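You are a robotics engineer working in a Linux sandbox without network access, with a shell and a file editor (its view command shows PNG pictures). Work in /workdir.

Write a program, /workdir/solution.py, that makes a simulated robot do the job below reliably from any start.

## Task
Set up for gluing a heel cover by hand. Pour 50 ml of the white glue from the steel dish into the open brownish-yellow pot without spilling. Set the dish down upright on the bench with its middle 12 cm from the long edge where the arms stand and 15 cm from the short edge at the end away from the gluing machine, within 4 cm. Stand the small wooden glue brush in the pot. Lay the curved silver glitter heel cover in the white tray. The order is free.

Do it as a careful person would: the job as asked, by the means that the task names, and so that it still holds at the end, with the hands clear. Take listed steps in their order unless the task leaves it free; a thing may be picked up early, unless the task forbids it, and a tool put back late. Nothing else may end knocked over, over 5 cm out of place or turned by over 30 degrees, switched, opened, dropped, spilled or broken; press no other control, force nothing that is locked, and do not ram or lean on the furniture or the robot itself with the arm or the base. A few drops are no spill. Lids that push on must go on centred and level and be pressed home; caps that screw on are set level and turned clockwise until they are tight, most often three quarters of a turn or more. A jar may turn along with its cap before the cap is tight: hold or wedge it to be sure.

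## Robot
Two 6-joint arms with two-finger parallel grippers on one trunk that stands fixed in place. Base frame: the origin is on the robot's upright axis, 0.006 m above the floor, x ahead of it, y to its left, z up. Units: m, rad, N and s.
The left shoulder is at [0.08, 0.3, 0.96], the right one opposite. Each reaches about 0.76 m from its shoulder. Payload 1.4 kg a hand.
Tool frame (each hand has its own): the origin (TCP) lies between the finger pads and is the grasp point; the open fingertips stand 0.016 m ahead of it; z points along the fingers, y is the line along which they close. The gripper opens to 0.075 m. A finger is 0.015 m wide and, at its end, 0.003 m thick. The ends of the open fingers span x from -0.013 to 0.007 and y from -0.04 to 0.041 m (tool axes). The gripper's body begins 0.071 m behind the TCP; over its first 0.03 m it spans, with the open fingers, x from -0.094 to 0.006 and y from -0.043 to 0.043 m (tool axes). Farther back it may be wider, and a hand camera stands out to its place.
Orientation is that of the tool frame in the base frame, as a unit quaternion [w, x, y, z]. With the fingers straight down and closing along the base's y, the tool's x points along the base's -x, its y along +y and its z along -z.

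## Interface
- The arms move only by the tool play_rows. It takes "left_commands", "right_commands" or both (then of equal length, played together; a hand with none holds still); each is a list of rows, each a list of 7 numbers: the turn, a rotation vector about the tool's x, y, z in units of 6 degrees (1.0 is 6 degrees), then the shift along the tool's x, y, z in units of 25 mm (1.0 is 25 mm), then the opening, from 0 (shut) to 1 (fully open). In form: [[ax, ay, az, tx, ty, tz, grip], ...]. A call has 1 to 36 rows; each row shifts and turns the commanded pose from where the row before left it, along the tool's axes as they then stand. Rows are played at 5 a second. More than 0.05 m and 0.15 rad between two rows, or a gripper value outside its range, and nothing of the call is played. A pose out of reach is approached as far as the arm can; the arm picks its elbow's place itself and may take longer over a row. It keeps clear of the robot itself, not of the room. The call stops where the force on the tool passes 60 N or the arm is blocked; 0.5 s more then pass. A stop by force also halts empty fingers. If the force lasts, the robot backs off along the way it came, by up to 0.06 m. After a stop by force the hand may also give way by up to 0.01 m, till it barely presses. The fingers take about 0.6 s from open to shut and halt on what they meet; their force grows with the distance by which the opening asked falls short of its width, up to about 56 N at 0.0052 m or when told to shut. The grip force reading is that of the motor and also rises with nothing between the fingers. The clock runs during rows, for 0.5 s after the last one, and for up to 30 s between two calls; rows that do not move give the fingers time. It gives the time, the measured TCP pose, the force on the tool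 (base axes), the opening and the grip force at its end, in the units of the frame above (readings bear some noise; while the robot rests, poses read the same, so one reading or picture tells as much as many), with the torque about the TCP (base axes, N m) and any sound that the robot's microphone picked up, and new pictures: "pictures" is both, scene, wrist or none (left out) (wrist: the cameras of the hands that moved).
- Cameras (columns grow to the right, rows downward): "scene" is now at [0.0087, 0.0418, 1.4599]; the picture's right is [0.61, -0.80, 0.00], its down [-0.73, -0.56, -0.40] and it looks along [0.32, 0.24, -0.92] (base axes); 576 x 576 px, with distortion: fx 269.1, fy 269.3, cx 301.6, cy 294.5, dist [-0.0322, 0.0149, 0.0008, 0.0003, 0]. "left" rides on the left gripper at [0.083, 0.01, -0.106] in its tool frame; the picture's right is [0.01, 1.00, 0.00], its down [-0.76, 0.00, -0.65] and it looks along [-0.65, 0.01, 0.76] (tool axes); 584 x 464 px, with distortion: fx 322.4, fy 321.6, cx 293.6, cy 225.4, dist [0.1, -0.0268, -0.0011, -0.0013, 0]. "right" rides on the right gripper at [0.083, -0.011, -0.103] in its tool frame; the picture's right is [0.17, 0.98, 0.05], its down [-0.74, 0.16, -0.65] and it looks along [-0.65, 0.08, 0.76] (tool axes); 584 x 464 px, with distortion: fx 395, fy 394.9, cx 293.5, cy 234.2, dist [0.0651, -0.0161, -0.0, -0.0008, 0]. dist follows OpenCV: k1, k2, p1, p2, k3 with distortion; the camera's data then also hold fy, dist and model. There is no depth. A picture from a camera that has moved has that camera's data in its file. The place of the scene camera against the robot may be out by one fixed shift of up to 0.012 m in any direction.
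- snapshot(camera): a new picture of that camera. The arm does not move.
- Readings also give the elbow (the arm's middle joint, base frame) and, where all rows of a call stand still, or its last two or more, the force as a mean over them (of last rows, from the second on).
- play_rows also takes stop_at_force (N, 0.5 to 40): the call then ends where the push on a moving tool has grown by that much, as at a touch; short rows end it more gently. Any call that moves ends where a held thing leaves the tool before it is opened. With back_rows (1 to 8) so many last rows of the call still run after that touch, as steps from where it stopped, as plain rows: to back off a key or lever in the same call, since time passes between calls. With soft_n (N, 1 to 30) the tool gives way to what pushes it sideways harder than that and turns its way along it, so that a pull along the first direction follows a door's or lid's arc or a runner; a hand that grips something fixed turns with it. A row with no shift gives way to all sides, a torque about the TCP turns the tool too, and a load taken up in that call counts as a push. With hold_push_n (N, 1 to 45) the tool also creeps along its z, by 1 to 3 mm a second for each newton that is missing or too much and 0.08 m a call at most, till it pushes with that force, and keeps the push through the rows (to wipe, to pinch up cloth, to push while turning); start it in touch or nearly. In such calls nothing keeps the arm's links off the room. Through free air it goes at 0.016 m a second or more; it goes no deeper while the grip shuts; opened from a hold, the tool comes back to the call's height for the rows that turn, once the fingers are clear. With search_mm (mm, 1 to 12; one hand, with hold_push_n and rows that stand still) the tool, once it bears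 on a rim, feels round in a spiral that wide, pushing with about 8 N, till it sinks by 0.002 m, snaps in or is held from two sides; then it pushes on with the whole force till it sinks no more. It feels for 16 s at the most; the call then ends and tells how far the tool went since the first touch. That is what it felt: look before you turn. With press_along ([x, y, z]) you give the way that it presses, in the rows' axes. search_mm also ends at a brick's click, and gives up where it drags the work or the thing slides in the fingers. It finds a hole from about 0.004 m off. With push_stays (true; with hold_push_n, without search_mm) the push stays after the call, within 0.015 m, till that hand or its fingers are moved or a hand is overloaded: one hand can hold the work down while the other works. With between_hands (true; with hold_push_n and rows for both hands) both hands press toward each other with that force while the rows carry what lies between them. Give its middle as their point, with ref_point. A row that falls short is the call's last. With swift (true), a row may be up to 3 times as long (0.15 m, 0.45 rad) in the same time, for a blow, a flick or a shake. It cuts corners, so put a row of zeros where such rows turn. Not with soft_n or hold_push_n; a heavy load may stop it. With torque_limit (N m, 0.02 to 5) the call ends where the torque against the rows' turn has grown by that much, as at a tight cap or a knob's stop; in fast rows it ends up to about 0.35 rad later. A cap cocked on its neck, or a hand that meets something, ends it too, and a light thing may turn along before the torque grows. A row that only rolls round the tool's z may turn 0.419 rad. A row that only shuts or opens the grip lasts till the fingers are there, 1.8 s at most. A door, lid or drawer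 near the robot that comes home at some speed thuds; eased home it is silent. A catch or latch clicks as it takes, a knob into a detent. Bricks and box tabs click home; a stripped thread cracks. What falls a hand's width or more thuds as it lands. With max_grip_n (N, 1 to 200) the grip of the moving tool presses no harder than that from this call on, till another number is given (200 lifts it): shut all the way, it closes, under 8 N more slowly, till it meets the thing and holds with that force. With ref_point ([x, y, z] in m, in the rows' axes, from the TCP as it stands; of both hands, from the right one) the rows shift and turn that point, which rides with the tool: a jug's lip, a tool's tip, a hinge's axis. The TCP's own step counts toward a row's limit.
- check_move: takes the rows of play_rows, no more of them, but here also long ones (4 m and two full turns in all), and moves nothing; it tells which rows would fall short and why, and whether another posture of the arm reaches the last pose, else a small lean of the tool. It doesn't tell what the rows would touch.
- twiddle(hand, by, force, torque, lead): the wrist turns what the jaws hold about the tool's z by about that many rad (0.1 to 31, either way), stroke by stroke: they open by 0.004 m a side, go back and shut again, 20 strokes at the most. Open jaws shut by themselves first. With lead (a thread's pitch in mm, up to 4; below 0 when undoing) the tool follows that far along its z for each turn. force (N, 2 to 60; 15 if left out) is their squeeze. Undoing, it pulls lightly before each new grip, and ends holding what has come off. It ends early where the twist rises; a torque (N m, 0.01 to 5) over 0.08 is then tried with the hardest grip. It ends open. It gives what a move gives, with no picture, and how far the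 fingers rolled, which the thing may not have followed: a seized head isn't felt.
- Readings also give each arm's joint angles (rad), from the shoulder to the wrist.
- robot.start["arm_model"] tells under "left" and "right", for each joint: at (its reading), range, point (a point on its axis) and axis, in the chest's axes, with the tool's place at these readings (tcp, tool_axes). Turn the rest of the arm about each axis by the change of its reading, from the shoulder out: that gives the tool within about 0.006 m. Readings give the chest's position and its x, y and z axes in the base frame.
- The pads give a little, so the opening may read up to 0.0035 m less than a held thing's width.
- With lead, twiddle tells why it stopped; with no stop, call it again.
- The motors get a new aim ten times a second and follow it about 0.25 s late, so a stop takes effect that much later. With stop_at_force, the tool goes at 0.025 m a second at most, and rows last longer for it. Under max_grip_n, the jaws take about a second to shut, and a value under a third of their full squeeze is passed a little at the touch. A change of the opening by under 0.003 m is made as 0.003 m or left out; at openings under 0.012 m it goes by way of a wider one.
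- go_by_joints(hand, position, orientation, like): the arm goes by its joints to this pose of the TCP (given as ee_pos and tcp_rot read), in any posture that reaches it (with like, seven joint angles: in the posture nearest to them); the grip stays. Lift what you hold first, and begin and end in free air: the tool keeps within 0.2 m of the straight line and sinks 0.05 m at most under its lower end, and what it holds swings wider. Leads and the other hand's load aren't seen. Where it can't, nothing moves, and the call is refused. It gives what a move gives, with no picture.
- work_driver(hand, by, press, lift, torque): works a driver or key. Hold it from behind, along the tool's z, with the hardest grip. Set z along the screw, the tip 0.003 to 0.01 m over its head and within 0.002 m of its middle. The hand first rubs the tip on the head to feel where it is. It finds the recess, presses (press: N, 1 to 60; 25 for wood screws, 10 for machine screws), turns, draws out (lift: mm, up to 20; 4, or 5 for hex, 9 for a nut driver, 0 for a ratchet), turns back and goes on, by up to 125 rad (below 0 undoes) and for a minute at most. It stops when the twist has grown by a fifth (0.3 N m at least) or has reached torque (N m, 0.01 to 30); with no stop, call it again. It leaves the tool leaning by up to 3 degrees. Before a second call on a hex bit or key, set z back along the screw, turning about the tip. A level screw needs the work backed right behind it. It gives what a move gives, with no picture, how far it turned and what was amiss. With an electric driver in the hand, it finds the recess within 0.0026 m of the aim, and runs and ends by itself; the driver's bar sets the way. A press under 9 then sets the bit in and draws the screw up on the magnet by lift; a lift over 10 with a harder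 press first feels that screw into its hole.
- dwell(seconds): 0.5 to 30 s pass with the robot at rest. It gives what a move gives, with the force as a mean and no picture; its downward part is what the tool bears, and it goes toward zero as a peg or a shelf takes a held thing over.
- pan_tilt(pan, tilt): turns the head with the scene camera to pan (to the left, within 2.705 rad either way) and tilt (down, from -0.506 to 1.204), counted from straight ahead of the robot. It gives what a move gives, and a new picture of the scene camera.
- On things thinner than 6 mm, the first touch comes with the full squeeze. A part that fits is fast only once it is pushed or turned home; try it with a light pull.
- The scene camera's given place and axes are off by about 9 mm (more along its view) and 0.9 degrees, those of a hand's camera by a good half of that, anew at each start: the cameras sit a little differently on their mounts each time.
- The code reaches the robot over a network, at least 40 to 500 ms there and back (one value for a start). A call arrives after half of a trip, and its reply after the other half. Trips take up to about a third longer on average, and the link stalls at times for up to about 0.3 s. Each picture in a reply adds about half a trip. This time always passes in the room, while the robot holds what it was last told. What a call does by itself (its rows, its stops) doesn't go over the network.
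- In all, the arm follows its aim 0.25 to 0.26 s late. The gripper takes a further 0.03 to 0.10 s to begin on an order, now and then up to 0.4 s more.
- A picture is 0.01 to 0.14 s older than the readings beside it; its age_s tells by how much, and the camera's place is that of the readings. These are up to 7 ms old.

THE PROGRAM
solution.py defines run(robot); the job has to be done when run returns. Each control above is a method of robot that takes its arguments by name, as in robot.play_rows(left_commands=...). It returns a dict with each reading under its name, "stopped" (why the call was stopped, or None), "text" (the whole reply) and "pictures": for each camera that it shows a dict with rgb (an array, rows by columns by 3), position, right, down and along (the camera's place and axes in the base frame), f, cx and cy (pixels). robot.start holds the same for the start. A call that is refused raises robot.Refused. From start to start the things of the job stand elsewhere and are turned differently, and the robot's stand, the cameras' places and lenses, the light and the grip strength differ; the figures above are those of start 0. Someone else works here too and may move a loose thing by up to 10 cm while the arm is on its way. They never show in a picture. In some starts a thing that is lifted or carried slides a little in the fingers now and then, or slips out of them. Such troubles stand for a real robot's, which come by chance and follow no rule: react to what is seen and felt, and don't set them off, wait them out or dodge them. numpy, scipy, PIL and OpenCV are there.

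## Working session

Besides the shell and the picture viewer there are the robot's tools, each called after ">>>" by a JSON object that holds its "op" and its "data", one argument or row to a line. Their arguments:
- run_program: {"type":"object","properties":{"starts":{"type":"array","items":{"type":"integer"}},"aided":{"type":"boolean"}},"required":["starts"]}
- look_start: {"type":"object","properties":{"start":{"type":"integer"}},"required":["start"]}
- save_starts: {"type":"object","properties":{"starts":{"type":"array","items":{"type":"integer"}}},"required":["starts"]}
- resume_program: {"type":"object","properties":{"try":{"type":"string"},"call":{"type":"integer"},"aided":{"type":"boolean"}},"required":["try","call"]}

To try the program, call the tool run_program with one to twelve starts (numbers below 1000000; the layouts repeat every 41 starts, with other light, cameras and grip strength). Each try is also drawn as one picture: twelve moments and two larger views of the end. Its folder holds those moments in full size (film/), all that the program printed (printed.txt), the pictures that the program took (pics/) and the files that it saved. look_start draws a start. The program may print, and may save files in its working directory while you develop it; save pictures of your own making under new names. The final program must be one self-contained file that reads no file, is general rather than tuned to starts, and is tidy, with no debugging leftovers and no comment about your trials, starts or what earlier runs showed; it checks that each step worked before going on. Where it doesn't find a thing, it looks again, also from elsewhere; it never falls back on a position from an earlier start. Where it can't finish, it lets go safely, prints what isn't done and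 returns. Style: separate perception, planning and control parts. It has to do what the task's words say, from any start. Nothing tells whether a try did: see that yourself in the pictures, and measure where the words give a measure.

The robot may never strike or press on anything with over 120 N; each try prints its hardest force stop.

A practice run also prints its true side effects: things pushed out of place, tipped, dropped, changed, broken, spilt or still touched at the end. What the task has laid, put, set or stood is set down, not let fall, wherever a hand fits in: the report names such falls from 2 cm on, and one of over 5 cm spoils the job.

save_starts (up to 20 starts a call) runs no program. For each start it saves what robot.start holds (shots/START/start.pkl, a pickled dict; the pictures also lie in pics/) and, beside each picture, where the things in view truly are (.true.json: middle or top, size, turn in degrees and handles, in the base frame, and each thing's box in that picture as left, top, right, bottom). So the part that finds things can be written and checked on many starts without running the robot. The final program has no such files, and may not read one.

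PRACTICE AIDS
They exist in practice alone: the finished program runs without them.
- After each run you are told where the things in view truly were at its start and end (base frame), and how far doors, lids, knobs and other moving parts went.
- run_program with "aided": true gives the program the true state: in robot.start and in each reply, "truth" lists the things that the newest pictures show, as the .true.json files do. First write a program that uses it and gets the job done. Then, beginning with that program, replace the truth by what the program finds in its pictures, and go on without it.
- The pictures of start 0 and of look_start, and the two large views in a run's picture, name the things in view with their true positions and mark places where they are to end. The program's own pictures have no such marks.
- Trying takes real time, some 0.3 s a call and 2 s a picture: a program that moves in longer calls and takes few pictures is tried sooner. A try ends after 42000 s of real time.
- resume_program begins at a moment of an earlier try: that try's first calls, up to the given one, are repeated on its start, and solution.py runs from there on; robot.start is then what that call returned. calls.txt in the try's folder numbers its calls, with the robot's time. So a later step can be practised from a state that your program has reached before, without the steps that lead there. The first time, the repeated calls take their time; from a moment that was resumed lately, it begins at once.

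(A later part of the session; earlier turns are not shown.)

```bash
cd /workdir; mkdir -p tmp; cat > tmp/summ.py <<'E'
import json,pickle,numpy as np,cv2,glob
names=["steel glue dish","yellow glue pot","glue brush","long glitter heel cover","white work tray","bench back strip"]
allnames={}
for s in range(40):
    th={}
    for c in ['scene','left','right']:
        for t in json.load(open(f'shots/{s}/pics/000_{c}.true.json'))['things']:
            th.setdefault(t['name'],t); allnames[t['name']]=allnames.get(t['name'],0)+1
    d=pickle.load(open(f'shots/{s}/start.pkl','rb'))
    print(s,d['head pan, tilt'],d['pictures']['scene']['position'],[ (d['pictures'][c]['f'],d['pictures'][c]['rgb'].shape[:2]) for c in d['pictures']],d['left_ee_pos'],d['right_ee_pos'])
    for n in names:
        t=th.get(n)
        if t: print('   ',n,t.get('centre',t.get('top')),t.get('size'),t.get('yaw'),t.get('foot_top_z',t.get('top_z')))
        else: print('   ',n,'--')
print(allnames)
for k in range(5):
    ims=[cv2.imread(f'shots/{s}/pics/000_scene.png') for s in range(k*9,min(40,k*9+9))]
    while len(ims)<9: ims.append(ims[0]*0)
    ims=[cv2.resize(i,(576,576)) for i in ims]
    cv2.imwrite(f'tmp/m{k}.png',np.vstack([np.hstack(ims[i*3:i*3+3]) for i in range(3)]))
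E
python3 tmp/summ.py
```

```text
0 [0.651, 1.159] [0.0087 0.0418 1.4599] [(269.1, (576, 576)), (395.0, (464, 584)), (322.4, (464, 584))] [0.3967, 0.3003, 0.8855] [0.3978, -0.3004, 0.8847]
    steel glue dish [0.611, -0.233, 0.782] [0.106, 0.104, 0.042] -121.0 [0.761, 0.803]
    yellow glue pot [0.542, -0.084, 0.804] [0.076, 0.074, 0.087] -79.0 [0.761, 0.848]
    glue brush [0.472, -0.185, 0.766] [0.118, 0.019, 0.01] -56.0 [0.759, 0.772]
    long glitter heel cover [0.4, -0.012, 0.761] None None 0.762
    white work tray [0.301, 0.126, 0.776] [0.174, 0.102, 0.031] -163.0 [0.761, 0.791]
    bench back strip [0.28, 0.101, 0.761] [1.35, 0.235] 140.0 None
1 [0.581, 1.201] [0.0082 0.0356 1.457 ] [(273.4, (576, 576)), (367.9, (464, 584)), (358.7, (464, 584))] [0.2658, 0.0661, 1.0226] [0.2983, -0.2549, 1.0212]
    steel glue dish [0.553, -0.242, 0.747] [0.102, 0.1, 0.04] 141.0 [0.727, 0.767]
    yellow glue pot [0.503, -0.096, 0.769] [0.073, 0.071, 0.084] 34.0 [0.727, 0.811]
    glue brush [0.429, -0.171, 0.732] [0.113, 0.019, 0.01] -91.0 [0.726, 0.738]
    long glitter heel cover [0.373, -0.012, 0.728] None None 0.728
    white work tray [0.274, 0.119, 0.742] [0.167, 0.098, 0.029] 146.0 [0.727, 0.757]
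    bench back strip [0.274, 0.111, 0.727] [1.297, 0.226] 132.0 None
2 [0.606, 1.148] [0.0115 0.0398 1.4606] [(260.5, (576, 576)), (397.6, (464, 584)), (346.5, (464, 584))] [0.396, 0.3022, 0.8853] [0.3936, -0.3024, 0.8842]
    steel glue dish [0.608, -0.233, 0.775] [0.104, 0.101, 0.041] -136.0 [0.754, 0.795]
    yellow glue pot [0.523, -0.073, 0.797] [0.074, 0.072, 0.085] 43.0 [0.754, 0.839]
    glue brush [0.404, -0.115, 0.759] [0.115, 0.019, 0.01] -112.0 [0.753, 0.766]
    long glitter heel cover [0.396, -0.009, 0.755] None None 0.755
    white work tray [0.281, 0.089, 0.769] [0.17, 0.1, 0.03] -20.0 [0.754, 0.784]
    bench back strip [0.283, 0.106, 0.754] [1.32, 0.23] 138.0 None
3 [0.496, 1.201] [0.0111 0.0309 1.457 ] [(273.0, (576, 576)), (394.0, (464, 584)), (354.5, (464, 584))] [0.3979, 0.3003, 0.8861] [0.3986, -0.3003, 0.8853]
    steel glue dish [0.712, -0.189, 0.778] [0.106, 0.103, 0.042] -103.0 [0.757, 0.799]
    yellow glue pot [0.613, -0.088, 0.8] [0.076, 0.074, 0.087] 50.0 [0.757, 0.844]
    glue brush [0.525, -0.189, 0.762] [0.117, 0.019, 0.01] 103.0 [0.755, 0.768]
    long glitter heel cover [0.472, -0.041, 0.758] None None 0.758
    white work tray [0.309, 0.058, 0.772] [0.174, 0.102, 0.031] -47.0 [0.757, 0.788]
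    bench back strip [0.35, 0.069, 0.757] [1.347, 0.235] 141.0 None
4 [0.476, 1.201] [0.0117 0.0298 1.4571] [(290.1, (576, 576)), (340.4, (464, 584)), (398.5, (464, 584))] [0.3978, 0.2994, 0.8849] [0.3978, -0.2974, 0.8829]
    steel glue dish [0.618, -0.305, 0.799] [0.107, 0.104, 0.042] -5.0 [0.778, 0.82]
    yellow glue pot [0.52, -0.183, 0.821] [0.076, 0.074, 0.087] -47.0 [0.778, 0.865]
    glue brush [0.443, -0.224, 0.783] [0.118, 0.019, 0.01] -73.0 [0.776, 0.789]
    long glitter heel cover [0.382, -0.076, 0.778] None None 0.779
    white work tray [0.284, 0.058, 0.793] [0.174, 0.102, 0.031] 110.0 [0.778, 0.808]
    bench back strip [0.286, 0.058, 0.778] [1.352, 0.236] 129.0 None
5 [0.567, 1.134] [0.014  0.0383 1.4616] [(348.2, (576, 576)), (406.5, (464, 584)), (387.7, (464, 584))] [0.2662, 0.0653, 1.0235] [0.2411, -0.481, 1.0204]
    steel glue dish [0.699, -0.158, 0.749] [0.101, 0.099, 0.04] 173.0 [0.729, 0.768]
    yellow glue pot [0.561, -0.026, 0.77] [0.072, 0.07, 0.083] -29.0 [0.729, 0.811]
    glue brush [0.516, -0.128, 0.733] [0.112, 0.018, 0.01] -65.0 [0.727, 0.74]
    long glitter heel cover [0.452, 0.009, 0.729] None None 0.73
    white work tray [0.271, 0.148, 0.743] [0.165, 0.097, 0.029] -58.0 [0.729, 0.758]
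    bench back strip [0.336, 0.114, 0.729] [1.284, 0.224] 141.0 None
6 [0.394, 1.201] [0.014  0.0249 1.4571] [(235.8, (576, 576)), (328.5, (464, 584)), (398.9, (464, 584))] [0.3961, 0.2973, 0.8856] [0.3946, -0.3007, 0.8842]
    steel glue dish [0.576, -0.254, 0.774] [0.104, 0.101, 0.041] -55.0 [0.754, 0.795]
    yellow glue pot [0.484, -0.145, 0.797] [0.074, 0.072, 0.085] 115.0 [0.754, 0.839]
    glue brush [0.392, -0.262, 0.759] [0.115, 0.019, 0.01] 94.0 [0.752, 0.765]
    long glitter heel cover [0.389, -0.114, 0.755] None None 0.755
    white work tray [0.308, 0.082, 0.769] [0.17, 0.1, 0.03] -54.0 [0.754, 0.784]
    bench back strip [0.295, 0.016, 0.754] [1.32, 0.23] 130.0 None
7 [0.51, 1.201] [0.0107 0.0317 1.4571] [(268.3, (576, 576)), (336.2, (464, 584)), (375.4, (464, 584))] [0.3976, 0.2999, 0.8852] [0.3974, -0.2996, 0.8842]
    steel glue dish [0.612, -0.222, 0.795] [0.107, 0.104, 0.042] -31.0 [0.774, 0.816]
    yellow glue pot [0.565, -0.107, 0.818] [0.076, 0.074, 0.087] 131.0 [0.774, 0.862]
    glue brush [0.462, -0.156, 0.779] [0.118, 0.02, 0.01] 18.0 [0.773, 0.786]
    long glitter heel cover [0.422, -0.068, 0.775] None None 0.776
    white work tray [0.236, 0.118, 0.79] [0.175, 0.103, 0.031] -79.0 [0.774, 0.805]
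    bench back strip [0.321, 0.062, 0.774] [1.356, 0.236] 131.0 None
8 [0.579, 1.187] [0.0094 0.0363 1.458 ] [(323.5, (576, 576)), (320.5, (464, 584)), (319.3, (464, 584))] [0.3061, 0.2983, 1.0235] [0.3126, -0.2365, 1.024]
    steel glue dish [0.615, -0.214, 0.75] [0.101, 0.098, 0.04] -119.0 [0.731, 0.77]
    yellow glue pot [0.505, -0.07, 0.772] [0.072, 0.07, 0.083] -111.0 [0.731, 0.813]
    glue brush [0.45, -0.149, 0.735] [0.112, 0.018, 0.01] -65.0 [0.729, 0.741]
    long glitter heel cover [0.377, -0.054, 0.731] None None 0.731
    white work tray [0.267, 0.074, 0.745] [0.165, 0.097, 0.029] -94.0 [0.731, 0.76]
    bench back strip [0.27, 0.059, 0.731] [1.281, 0.223] 137.0 None
9 [0.625, 1.197] [0.0069 0.0381 1.4573] [(300.8, (576, 576)), (347.4, (464, 584)), (341.5, (464, 584))] [0.2666, 0.0539, 1.0205] [0.2392, -0.4879, 1.0171]
    steel glue dish [0.608, -0.19, 0.745] [0.101, 0.099, 0.04] 173.0 [0.726, 0.765]
    yellow glue pot [0.537, -0.054, 0.767] [0.072, 0.07, 0.083] -102.0 [0.726, 0.808]
    glue brush [0.419, -0.099, 0.73] [0.112, 0.018, 0.01] 102.0 [0.724, 0.736]
    long glitter heel cover [0.384, 0.011, 0.726] None None 0.727
    white work tray [0.243, 0.175, 0.74] [0.166, 0.097, 0.029] 21.0 [0.726, 0.755]
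    bench back strip [0.278, 0.125, 0.726] [1.285, 0.224] 136.0 None
10 [0.438, 1.201] [0.0128 0.0276 1.4571] [(296.9, (576, 576)), (346.5, (464, 584)), (401.0, (464, 584))] [0.3057, 0.3003, 1.0288] [0.3017, -0.2528, 1.0284]
    steel glue dish [0.631, -0.242, 0.754] [0.102, 0.1, 0.04] -73.0 [0.734, 0.774]
    yellow glue pot [0.562, -0.132, 0.776] [0.073, 0.071, 0.084] 76.0 [0.734, 0.817]
    glue brush [0.435, -0.171, 0.738] [0.113, 0.019, 0.01] -140.0 [0.732, 0.745]
    long glitter heel cover [0.418, -0.058, 0.734] None None 0.735
    white work tray [0.291, 0.039, 0.748] [0.167, 0.098, 0.03] 80.0 [0.734, 0.763]
    bench back strip [0.323, 0.068, 0.734] [1.3, 0.226] 130.0 None
11 [0.579, 1.201] [0.0083 0.0356 1.4571] [(316.1, (576, 576)), (389.4, (464, 584)), (346.7, (464, 584))] [0.3984, 0.3026, 0.8851] [0.3965, -0.3026, 0.8846]
    steel glue dish [0.6, -0.25, 0.786] [0.106, 0.103, 0.041] -91.0 [0.765, 0.807]
    yellow glue pot [0.557, -0.078, 0.808] [0.075, 0.073, 0.086] 148.0 [0.765, 0.852]
    glue brush [0.397, -0.121, 0.77] [0.117, 0.019, 0.01] 145.0 [0.764, 0.777]
    long glitter heel cover [0.431, -0.015, 0.766] None None 0.766
    white work tray [0.285, 0.058, 0.781] [0.173, 0.102, 0.03] -178.0 [0.765, 0.796]
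    bench back strip [0.32, 0.104, 0.765] [1.341, 0.234] 136.0 None
12 [0.571, 1.201] [0.0085 0.0351 1.4571] [(320.7, (576, 576)), (377.1, (464, 584)), (346.8, (464, 584))] [0.3964, 0.2983, 0.8853] [0.3962, -0.3001, 0.8842]
    steel glue dish [0.552, -0.228, 0.763] [0.102, 0.099, 0.04] -102.0 [0.743, 0.783]
    yellow glue pot [0.494, -0.073, 0.785] [0.073, 0.071, 0.083] -50.0 [0.743, 0.827]
    glue brush [0.413, -0.17, 0.748] [0.113, 0.019, 0.01] -1.0 [0.742, 0.754]
    long glitter heel cover [0.36, -0.059, 0.744] None None 0.744
    white work tray [0.251, -0.031, 0.758] [0.167, 0.098, 0.029] -135.0 [0.743, 0.773]
    bench back strip [0.259, 0.062, 0.743] [1.295, 0.226] 133.0 None
13 [0.571, 1.119] [0.0151 0.0392 1.4626] [(264.3, (576, 576)), (394.3, (464, 584)), (401.4, (464, 584))] [0.2659, 0.0648, 1.0228] [0.3213, -0.2283, 1.0224]
    steel glue dish [0.588, -0.231, 0.748] [0.101, 0.098, 0.04] 2.0 [0.729, 0.768]
    yellow glue pot [0.513, -0.086, 0.77] [0.072, 0.07, 0.083] 157.0 [0.729, 0.811]
    glue brush [0.431, -0.15, 0.733] [0.112, 0.018, 0.01] 126.0 [0.727, 0.739]
    long glitter heel cover [0.39, 0.001, 0.729] None None 0.73
    white work tray [0.259, 0.182, 0.743] [0.165, 0.097, 0.029] -46.0 [0.729, 0.758]
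    bench back strip [0.28, 0.112, 0.729] [1.282, 0.223] 138.0 None
14 [0.688, 1.201] [0.0042 0.0412 1.4571] [(305.6, (576, 576)), (342.8, (464, 584)), (336.7, (464, 584))] [0.3978, 0.3023, 0.8856] [0.3958, -0.3028, 0.8843]
    steel glue dish [0.65, -0.163, 0.771] [0.104, 0.101, 0.041] -126.0 [0.751, 0.792]
    yellow glue pot [0.534, -0.054, 0.793] [0.074, 0.072, 0.085] 53.0 [0.751, 0.836]
    glue brush [0.551, -0.23, 0.756] [0.115, 0.019, 0.01] 178.0 [0.749, 0.762]
    long glitter heel cover [0.385, -0.008, 0.752] None None 0.752
    white work tray [0.237, 0.119, 0.766] [0.17, 0.1, 0.03] 66.0 [0.751, 0.781]
    bench back strip [0.264, 0.099, 0.751] [1.32, 0.23] 142.0 None
15 [0.579, 1.201] [0.0083 0.0356 1.4571] [(316.4, (576, 576)), (349.7, (464, 584)), (321.0, (464, 584))] [0.2618, 0.0723, 1.0215] [0.2858, -0.1698, 1.0198]
    steel glue dish [0.632, -0.167, 0.746] [0.101, 0.099, 0.04] 156.0 [0.727, 0.766]
    yellow glue pot [0.533, -0.055, 0.768] [0.072, 0.07, 0.083] 35.0 [0.727, 0.809]
    glue brush [0.499, -0.2, 0.731] [0.112, 0.018, 0.01] 133.0 [0.725, 0.737]
    long glitter heel cover [0.44, -0.019, 0.727] None None 0.728
    white work tray [0.269, 0.138, 0.741] [0.165, 0.097, 0.029] 7.0 [0.727, 0.756]
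    bench back strip [0.326, 0.088, 0.727] [1.283, 0.224] 140.0 None
16 [0.569, 1.201] [0.0087 0.035  1.4571] [(242.7, (576, 576)), (362.8, (464, 584)), (364.3, (464, 584))] [0.3992, 0.3001, 0.8841] [0.3969, -0.3007, 0.8847]
    steel glue dish [0.654, -0.255, 0.78] [0.104, 0.101, 0.041] 61.0 [0.76, 0.801]
    yellow glue pot [0.499, -0.097, 0.802] [0.074, 0.072, 0.085] -145.0 [0.76, 0.845]
    glue brush [0.594, -0.182, 0.765] [0.115, 0.019, 0.01] 46.0 [0.758, 0.771]
    long glitter heel cover [0.4, -0.051, 0.761] None None 0.761
    white work tray [0.218, 0.124, 0.775] [0.17, 0.1, 0.03] -46.0 [0.76, 0.79]
    bench back strip [0.293, 0.069, 0.76] [1.32, 0.23] 135.0 None
17 [0.579, 1.201] [0.0083 0.0356 1.457 ] [(315.0, (576, 576)), (321.4, (464, 584)), (387.1, (464, 584))] [0.3969, 0.2976, 0.8857] [0.3983, -0.3026, 0.8848]
    steel glue dish [0.672, -0.2, 0.777] [0.104, 0.101, 0.041] 143.0 [0.756, 0.797]
    yellow glue pot [0.588, -0.109, 0.799] [0.074, 0.072, 0.085] 76.0 [0.756, 0.841]
    glue brush [0.514, -0.227, 0.761] [0.115, 0.019, 0.01] -101.0 [0.755, 0.767]
    long glitter heel cover [0.416, -0.029, 0.757] None None 0.757
    white work tray [0.265, 0.137, 0.771] [0.17, 0.1, 0.03] -148.0 [0.756, 0.786]
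    bench back strip [0.305, 0.088, 0.756] [1.32, 0.23] 137.0 None
18 [0.651, 1.08] [0.0146 0.0462 1.4656] [(307.4, (576, 576)), (311.5, (464, 584)), (363.9, (464, 584))] [0.3062, 0.3011, 1.0302] [0.2939, -0.1644, 1.0307]
    steel glue dish [0.653, -0.167, 0.753] [0.102, 0.1, 0.04] 47.0 [0.733, 0.773]
    yellow glue pot [0.474, -0.049, 0.774] [0.073, 0.071, 0.084] 80.0 [0.733, 0.816]
    glue brush [0.528, -0.179, 0.737] [0.113, 0.019, 0.01] 118.0 [0.731, 0.744]
    long glitter heel cover [0.389, -0.001, 0.733] None None 0.734
    white work tray [0.323, 0.144, 0.747] [0.167, 0.098, 0.03] 150.0 [0.733, 0.762]
    bench back strip [0.28, 0.113, 0.733] [1.298, 0.226] 137.0 None
19 [0.347, 1.201] [0.015  0.0221 1.457 ] [(345.2, (576, 576)), (379.7, (464, 584)), (331.8, (464, 584))] [0.306, 0.2978, 1.0284] [0.2858, -0.2676, 1.0281]
    steel glue dish [0.66, -0.312, 0.754] [0.102, 0.099, 0.04] 121.0 [0.734, 0.774]
    yellow glue pot [0.55, -0.134, 0.776] [0.073, 0.071, 0.083] 46.0 [0.734, 0.818]
    glue brush [0.522, -0.272, 0.739] [0.113, 0.019, 0.01] 68.0 [0.733, 0.745]
    long glitter heel cover [0.442, -0.112, 0.735] None None 0.735
    white work tray [0.336, 0.035, 0.749] [0.167, 0.098, 0.029] 161.0 [0.734, 0.764]
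    bench back strip [0.348, 0.014, 0.734] [1.294, 0.225] 130.0 None
20 [0.567, 1.025] [0.0224 0.0435 1.4699] [(227.5, (576, 576)), (325.2, (464, 584)), (387.7, (464, 584))] [0.3977, 0.3005, 0.8848] [0.3975, -0.2979, 0.884]
    steel glue dish [0.6, -0.279, 0.786] [0.107, 0.104, 0.042] -38.0 [0.765, 0.807]
    yellow glue pot [0.476, -0.124, 0.808] [0.076, 0.074, 0.087] -3.0 [0.765, 0.852]
    glue brush [0.369, -0.214, 0.77] [0.118, 0.02, 0.01] -42.0 [0.763, 0.776]
    long glitter heel cover [0.358, -0.049, 0.765] None None 0.766
    white work tray [0.287, 0.085, 0.78] [0.175, 0.103, 0.031] -124.0 [0.765, 0.795]
    bench back strip [0.263, 0.086, 0.765] [1.356, 0.236] 128.0 None
21 [0.49, 1.201] [0.0113 0.0306 1.4571] [(310.6, (576, 576)), (392.4, (464, 584)), (328.4, (464, 584))] [0.3966, 0.3019, 0.8851] [0.3967, -0.302, 0.8844]
    steel glue dish [0.649, -0.301, 0.764] [0.104, 0.101, 0.041] -67.0 [0.744, 0.785]
    yellow glue pot [0.567, -0.176, 0.786] [0.074, 0.072, 0.085] -117.0 [0.744, 0.829]
    glue brush [0.456, -0.226, 0.749] [0.115, 0.019, 0.01] -101.0 [0.742, 0.755]
    long glitter heel cover [0.403, -0.086, 0.744] None None 0.745
    white work tray [0.258, 0.082, 0.759] [0.17, 0.1, 0.03] 26.0 [0.744, 0.774]
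    bench back strip [0.303, 0.039, 0.744] [1.32, 0.23] 132.0 None
22 [-0.185, 1.199] [ 0.0179 -0.012   1.4571] [(260.2, (576, 576)), (393.5, (464, 584)), (338.1, (464, 584))] [0.3962, 0.298, 0.8853] [0.398, -0.3004, 0.8844]
    steel glue dish [0.402, -0.297, 0.77] [0.104, 0.101, 0.041] 95.0 [0.75, 0.79]
    yellow glue pot [0.378, -0.191, 0.792] [0.074, 0.072, 0.085] -81.0 [0.75, 0.835]
    glue brush [0.274, -0.315, 0.754] [0.115, 0.019, 0.01] 36.0 [0.748, 0.761]
    long glitter heel cover [0.318, -0.024, 0.75] None None 0.751
    white work tray [0.292, 0.231, 0.765] [0.17, 0.1, 0.03] -147.0 [0.75, 0.78]
    bench back strip [0.313, 0.136, 0.75] [1.32, 0.23] 95.0 None
23 [0.62, 1.201] [0.0068 0.0376 1.4571] [(289.0, (576, 576)), (350.7, (464, 584)), (353.1, (464, 584))] [0.3958, 0.2996, 0.8842] [0.3977, -0.3013, 0.8856]
    steel glue dish [0.669, -0.255, 0.792] [0.106, 0.103, 0.042] -152.0 [0.772, 0.813]
    yellow glue pot [0.596, -0.043, 0.815] [0.075, 0.073, 0.087] 95.0 [0.772, 0.858]
    glue brush [0.513, -0.172, 0.776] [0.117, 0.019, 0.01] 153.0 [0.77, 0.783]
    long glitter heel cover [0.448, 0.003, 0.772] None None 0.773
    white work tray [0.265, 0.093, 0.787] [0.173, 0.102, 0.031] 142.0 [0.772, 0.802]
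    bench back strip [0.33, 0.116, 0.772] [1.344, 0.234] 140.0 None
24 [0.492, 1.201] [0.0111 0.0307 1.457 ] [(322.7, (576, 576)), (312.6, (464, 584)), (326.2, (464, 584))] [0.3981, 0.3003, 0.885] [0.3966, -0.2977, 0.8838]
    steel glue dish [0.62, -0.263, 0.788] [0.107, 0.104, 0.042] 62.0 [0.767, 0.809]
    yellow glue pot [0.53, -0.172, 0.811] [0.076, 0.074, 0.088] -150.0 [0.767, 0.855]
    glue brush [0.479, -0.268, 0.772] [0.118, 0.02, 0.01] 117.0 [0.766, 0.779]
    long glitter heel cover [0.387, -0.066, 0.768] None None 0.768
    white work tray [0.29, 0.082, 0.783] [0.175, 0.103, 0.031] -142.0 [0.767, 0.798]
    bench back strip [0.282, 0.061, 0.767] [1.358, 0.237] 133.0 None
25 [0.623, 1.201] [0.0067 0.0379 1.457 ] [(261.4, (576, 576)), (361.2, (464, 584)), (355.7, (464, 584))] [0.3978, 0.3007, 0.8855] [0.3964, -0.2996, 0.884]
    steel glue dish [0.655, -0.166, 0.796] [0.106, 0.103, 0.042] 123.0 [0.775, 0.817]
    yellow glue pot [0.55, -0.056, 0.818] [0.076, 0.074, 0.087] -154.0 [0.775, 0.862]
    glue brush [0.474, -0.161, 0.78] [0.117, 0.019, 0.01] -159.0 [0.773, 0.786]
    long glitter heel cover [0.418, -0.015, 0.776] None None 0.776
    white work tray [0.311, 0.075, 0.79] [0.173, 0.102, 0.031] 45.0 [0.775, 0.805]
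    bench back strip [0.301, 0.099, 0.775] [1.347, 0.235] 139.0 None
26 [0.607, 1.201] [0.0073 0.0371 1.4571] [(329.1, (576, 576)), (320.1, (464, 584)), (343.0, (464, 584))] [0.3971, 0.3013, 0.8857] [0.3977, -0.3003, 0.8844]
    steel glue dish [0.66, -0.123, 0.776] [0.106, 0.103, 0.042] 136.0 [0.755, 0.797]
    yellow glue pot [0.531, -0.036, 0.799] [0.075, 0.074, 0.087] -5.0 [0.755, 0.842]
    glue brush [0.556, -0.202, 0.76] [0.117, 0.019, 0.01] -176.0 [0.754, 0.767]
    long glitter heel cover [0.412, 0.029, 0.756] None None 0.756
    white work tray [0.236, 0.244, 0.771] [0.173, 0.102, 0.031] -123.0 [0.755, 0.786]
    bench back strip [0.3, 0.149, 0.755] [1.346, 0.234] 136.0 None
27 [0.503, 1.164] [0.0139 0.0329 1.4595] [(264.7, (576, 576)), (314.0, (464, 584)), (384.3, (464, 584))] [0.3947, 0.2982, 0.8866] [0.3976, -0.3, 0.8845]
    steel glue dish [0.571, -0.261, 0.766] [0.104, 0.101, 0.041] 110.0 [0.746, 0.786]
    yellow glue pot [0.552, -0.045, 0.788] [0.074, 0.072, 0.085] -34.0 [0.746, 0.831]
    glue brush [0.462, -0.154, 0.75] [0.115, 0.019, 0.01] 149.0 [0.744, 0.757]
    long glitter heel cover [0.43, -0.033, 0.746] None None 0.747
    white work tray [0.287, 0.197, 0.761] [0.17, 0.1, 0.03] -48.0 [0.746, 0.776]
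    bench back strip [0.328, 0.091, 0.746] [1.32, 0.23] 133.0 None
28 [-0.152, 1.201] [ 0.0181 -0.0098  1.4571] [(303.3, (576, 576)), (411.0, (464, 584)), (327.5, (464, 584))] [0.3069, 0.2977, 1.0127] [0.3084, -0.2473, 1.0126]
    steel glue dish [0.419, -0.294, 0.738] [0.101, 0.098, 0.04] 2.0 [0.718, 0.758]
    yellow glue pot [0.377, -0.148, 0.76] [0.072, 0.07, 0.083] 111.0 [0.718, 0.801]
    glue brush [0.273, -0.156, 0.723] [0.112, 0.018, 0.01] -55.0 [0.717, 0.729]
    long glitter heel cover [0.343, 0.001, 0.719] None None 0.719
    white work tray [0.343, 0.21, 0.733] [0.165, 0.097, 0.029] 58.0 [0.718, 0.748]
    bench back strip [0.334, 0.156, 0.718] [1.281, 0.223] 97.0 None
29 [0.641, 1.201] [0.0061 0.0387 1.4571] [(309.2, (576, 576)), (366.8, (464, 584)), (310.9, (464, 584))] [0.3059, 0.2983, 1.0284] [0.275, -0.1848, 1.0274]
    steel glue dish [0.605, -0.14, 0.754] [0.102, 0.099, 0.04] 139.0 [0.734, 0.774]
    yellow glue pot [0.423, -0.092, 0.775] [0.072, 0.07, 0.083] 0.0 [0.734, 0.817]
    glue brush [0.536, -0.217, 0.739] [0.112, 0.019, 0.01] -76.0 [0.732, 0.745]
    long glitter heel cover [0.362, -0.003, 0.734] None None 0.735
    white work tray [0.192, 0.103, 0.748] [0.166, 0.098, 0.029] 139.0 [0.734, 0.763]
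    bench back strip [0.25, 0.107, 0.734] [1.289, 0.225] 139.0 None
30 [0.637, 1.18] [0.0077 0.0397 1.4583] [(284.6, (576, 576)), (352.2, (464, 584)), (349.3, (464, 584))] [0.3978, 0.2997, 0.8857] [0.3994, -0.3007, 0.8849]
    steel glue dish [0.577, -0.248, 0.778] [0.104, 0.101, 0.041] -45.0 [0.757, 0.798]
    yellow glue pot [0.507, -0.035, 0.8] [0.074, 0.072, 0.085] 95.0 [0.757, 0.843]
    glue brush [0.539, -0.127, 0.762] [0.115, 0.019, 0.01] -133.0 [0.756, 0.769]
    long glitter heel cover [0.357, -0.002, 0.758] None None 0.759
    white work tray [0.244, 0.09, 0.772] [0.17, 0.1, 0.03] -106.0 [0.757, 0.787]
    bench back strip [0.239, 0.107, 0.758] [1.32, 0.23] 141.0 None
31 [0.59, 1.117] [0.0144 0.0405 1.4628] [(318.5, (576, 576)), (325.3, (464, 584)), (374.8, (464, 584))] [0.3967, 0.3027, 0.8855] [0.3937, -0.2998, 0.8842]
    steel glue dish [0.629, -0.201, 0.767] [0.104, 0.101, 0.041] 163.0 [0.746, 0.787]
    yellow glue pot [0.483, -0.059, 0.789] [0.074, 0.072, 0.085] 129.0 [0.746, 0.831]
    glue brush [0.4, -0.165, 0.751] [0.115, 0.019, 0.01] 143.0 [0.745, 0.757]
    long glitter heel cover [0.392, 0.001, 0.747] None None 0.747
    white work tray [0.333, 0.112, 0.761] [0.17, 0.1, 0.03] 53.0 [0.746, 0.776]
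    bench back strip [0.292, 0.126, 0.746] [1.32, 0.23] 132.0 None
32 [0.499, 1.201] [0.011  0.0311 1.457 ] [(293.7, (576, 576)), (377.2, (464, 584)), (381.4, (464, 584))] [0.3046, 0.2996, 1.0288] [0.2642, -0.2923, 1.0292]
    steel glue dish [0.572, -0.278, 0.755] [0.102, 0.099, 0.04] -145.0 [0.735, 0.775]
    yellow glue pot [0.474, -0.098, 0.777] [0.073, 0.071, 0.083] 130.0 [0.735, 0.819]
    glue brush [0.412, -0.29, 0.74] [0.113, 0.019, 0.01] -178.0 [0.734, 0.746]
    long glitter heel cover [0.35, -0.086, 0.736] None None 0.736
    white work tray [0.247, 0.085, 0.75] [0.167, 0.098, 0.029] -105.0 [0.735, 0.765]
    bench back strip [0.259, 0.043, 0.735] [1.295, 0.226] 129.0 None
33 [0.597, 1.096] [0.0158 0.042  1.4643] [(326.5, (576, 576)), (330.6, (464, 584)), (379.6, (464, 584))] [0.3977, 0.3006, 0.885] [0.3959, -0.3027, 0.8844]
    steel glue dish [0.572, -0.275, 0.767] [0.104, 0.101, 0.041] -146.0 [0.746, 0.787]
    yellow glue pot [0.497, -0.056, 0.789] [0.074, 0.072, 0.085] -164.0 [0.746, 0.832]
    glue brush [0.472, -0.214, 0.751] [0.115, 0.019, 0.01] -155.0 [0.745, 0.758]
    long glitter heel cover [0.394, -0.006, 0.747] None None 0.747
    white work tray [0.289, 0.172, 0.761] [0.17, 0.1, 0.03] 37.0 [0.746, 0.776]
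    bench back strip [0.299, 0.123, 0.746] [1.32, 0.23] 130.0 None
34 [0.52, 1.201] [0.0103 0.0323 1.457 ] [(318.9, (576, 576)), (384.3, (464, 584)), (394.1, (464, 584))] [0.3054, 0.3003, 1.0261] [0.2058, -0.523, 1.025]
    steel glue dish [0.536, -0.305, 0.755] [0.101, 0.099, 0.04] 75.0 [0.735, 0.775]
    yellow glue pot [0.474, -0.096, 0.777] [0.072, 0.07, 0.083] -171.0 [0.735, 0.818]
    glue brush [0.392, -0.187, 0.74] [0.112, 0.019, 0.01] 10.0 [0.734, 0.746]
    long glitter heel cover [0.361, -0.052, 0.736] None None 0.736
    white work tray [0.24, 0.057, 0.75] [0.166, 0.098, 0.029] 36.0 [0.735, 0.764]
    bench back strip [0.265, 0.072, 0.735] [1.287, 0.224] 131.0 None
35 [0.579, 1.201] [0.0082 0.0355 1.4571] [(285.7, (576, 576)), (411.6, (464, 584)), (322.3, (464, 584))] [0.3965, 0.3026, 0.8857] [0.3978, -0.3024, 0.8845]
    steel glue dish [0.556, -0.189, 0.77] [0.104, 0.101, 0.041] -166.0 [0.749, 0.79]
    yellow glue pot [0.478, -0.077, 0.792] [0.074, 0.072, 0.085] 136.0 [0.749, 0.834]
    glue brush [0.445, -0.243, 0.754] [0.115, 0.019, 0.01] 148.0 [0.748, 0.76]
    long glitter heel cover [0.367, -0.046, 0.75] None None 0.75
    white work tray [0.221, 0.124, 0.764] [0.17, 0.1, 0.03] -100.0 [0.749, 0.779]
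    bench back strip [0.265, 0.078, 0.749] [1.32, 0.23] 133.0 None
36 [0.422, 1.093] [0.0223 0.0307 1.4645] [(291.5, (576, 576)), (344.2, (464, 584)), (319.0, (464, 584))] [0.3985, 0.3002, 0.8849] [0.2318, -0.6075, 0.8814]
    steel glue dish [0.565, -0.4, 0.783] [0.106, 0.103, 0.042] 94.0 [0.762, 0.804]
    yellow glue pot [0.514, -0.149, 0.806] [0.075, 0.074, 0.087] -74.0 [0.762, 0.849]
    glue brush [0.439, -0.209, 0.767] [0.117, 0.019, 0.01] 129.0 [0.761, 0.774]
    long glitter heel cover [0.409, -0.092, 0.763] None None 0.764
    white work tray [0.307, 0.113, 0.778] [0.173, 0.102, 0.031] 139.0 [0.762, 0.793]
    bench back strip [0.316, 0.042, 0.763] [1.346, 0.235] 128.0 None
37 [0.557, 1.178] [0.0109 0.0354 1.4585] [(278.9, (576, 576)), (348.8, (464, 584)), (385.4, (464, 584))] [0.397, 0.3028, 0.8854] [0.3962, -0.3029, 0.8844]
    steel glue dish [0.754, -0.176, 0.788] [0.107, 0.104, 0.042] -53.0 [0.768, 0.809]
    yellow glue pot [0.646, -0.047, 0.811] [0.076, 0.074, 0.087] 65.0 [0.768, 0.855]
    glue brush [0.556, -0.186, 0.772] [0.118, 0.019, 0.01] -60.0 [0.766, 0.779]
    long glitter heel cover [0.465, -0.005, 0.768] None None 0.769
    white work tray [0.271, 0.127, 0.783] [0.174, 0.102, 0.031] 52.0 [0.768, 0.798]
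    bench back strip [0.342, 0.103, 0.768] [1.352, 0.236] 142.0 None
38 [0.351, 1.124] [0.0217 0.0248 1.4622] [(243.6, (576, 576)), (333.1, (464, 584)), (376.2, (464, 584))] [0.3975, 0.2999, 0.8849] [0.206, -0.6209, 0.8832]
    steel glue dish [0.596, -0.309, 0.762] [0.104, 0.101, 0.041] -132.0 [0.741, 0.782]
    yellow glue pot [0.516, -0.219, 0.784] [0.074, 0.072, 0.085] 139.0 [0.741, 0.826]
    glue brush [0.429, -0.307, 0.746] [0.115, 0.019, 0.01] -86.0 [0.74, 0.752]
    long glitter heel cover [0.4, -0.126, 0.742] None None 0.742
    white work tray [0.332, -0.005, 0.756] [0.17, 0.1, 0.03] -102.0 [0.741, 0.771]
    bench back strip [0.307, 0.005, 0.741] [1.32, 0.23] 129.0 None
39 [0.571, 1.201] [0.0086 0.035  1.4571] [(266.5, (576, 576)), (340.9, (464, 584)), (390.1, (464, 584))] [0.2703, 0.0393, 1.0169] [0.3209, -0.2286, 1.0174]
    steel glue dish [0.594, -0.185, 0.743] [0.102, 0.099, 0.04] -141.0 [0.723, 0.763]
    yellow glue pot [0.446, -0.122, 0.765] [0.072, 0.07, 0.083] 115.0 [0.723, 0.806]
    glue brush [0.428, -0.229, 0.728] [0.112, 0.019, 0.01] -48.0 [0.722, 0.734]
    long glitter heel cover [0.388, -0.039, 0.724] None None 0.724
    white work tray [0.306, 0.117, 0.738] [0.166, 0.098, 0.029] 132.0 [0.723, 0.752]
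    bench back strip [0.29, 0.084, 0.723] [1.29, 0.225] 132.0 None
{'steel glue dish': 120, 'yellow glue pot': 120, 'bench back strip': 120, 'glue brush': 120, 'long glitter heel cover': 120, 'white work tray': 120, 'rubber stamp': 120, 'batch card': 120, 'glued block of batch cards': 120, 'large shoe heel': 195, 'tally sheet': 102, 'tally book': 96, 'small shoe heel': 90, 'medium shoe heel': 105, 'yellow pull ring': 90, 'glue pot lid': 63, 'wooden mallet': 27, 'tangle of rubber bands': 18, 'green scrap tray': 3}
```

View /workdir/tmp/m0.png

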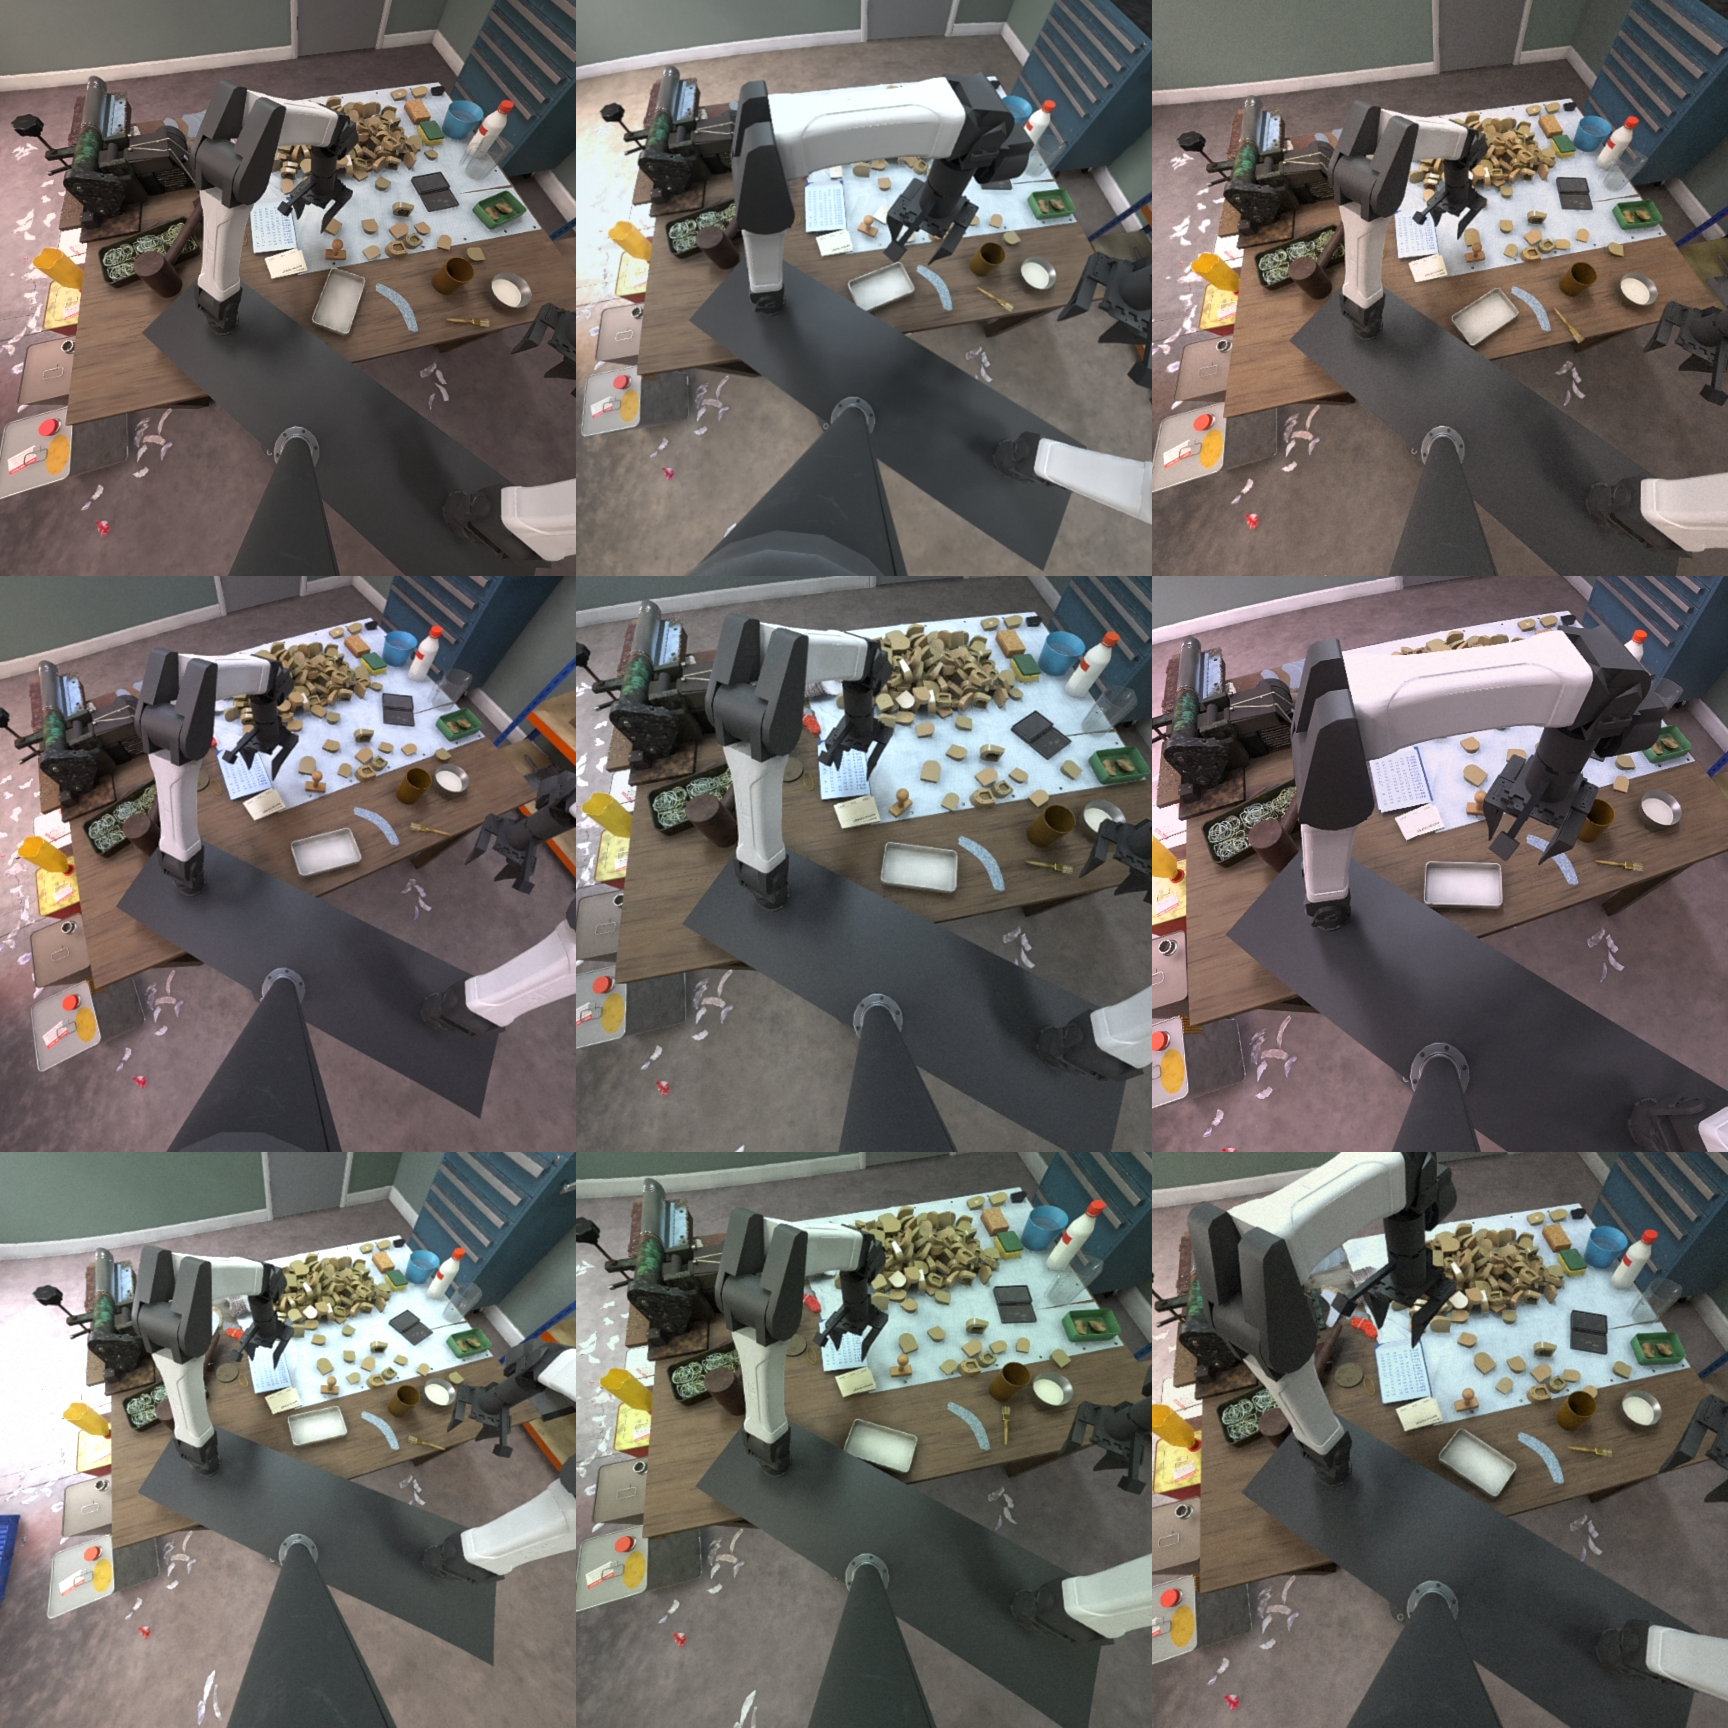

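```bash
cd /workdir; python3 -c "
import cv2,numpy as np
ims=[cv2.imread(f'shots/{s}/pics/000_right.png') for s in [0,1,4,6,15,22,28,18,29]]
cv2.imwrite('tmp/a.png',np.vstack([np.hstack(ims[i*3:i*3+3]) for i in range(3)]))
ims=[cv2.imread(f'shots/{s}/pics/000_scene.png') for s in [22,28]]
cv2.imwrite('tmp/b.png',cv2.resize(np.hstack(ims),None,fx=1.5,fy=1.5,interpolation=cv2.INTER_CUBIC))
"
```

```text
(no output)
```

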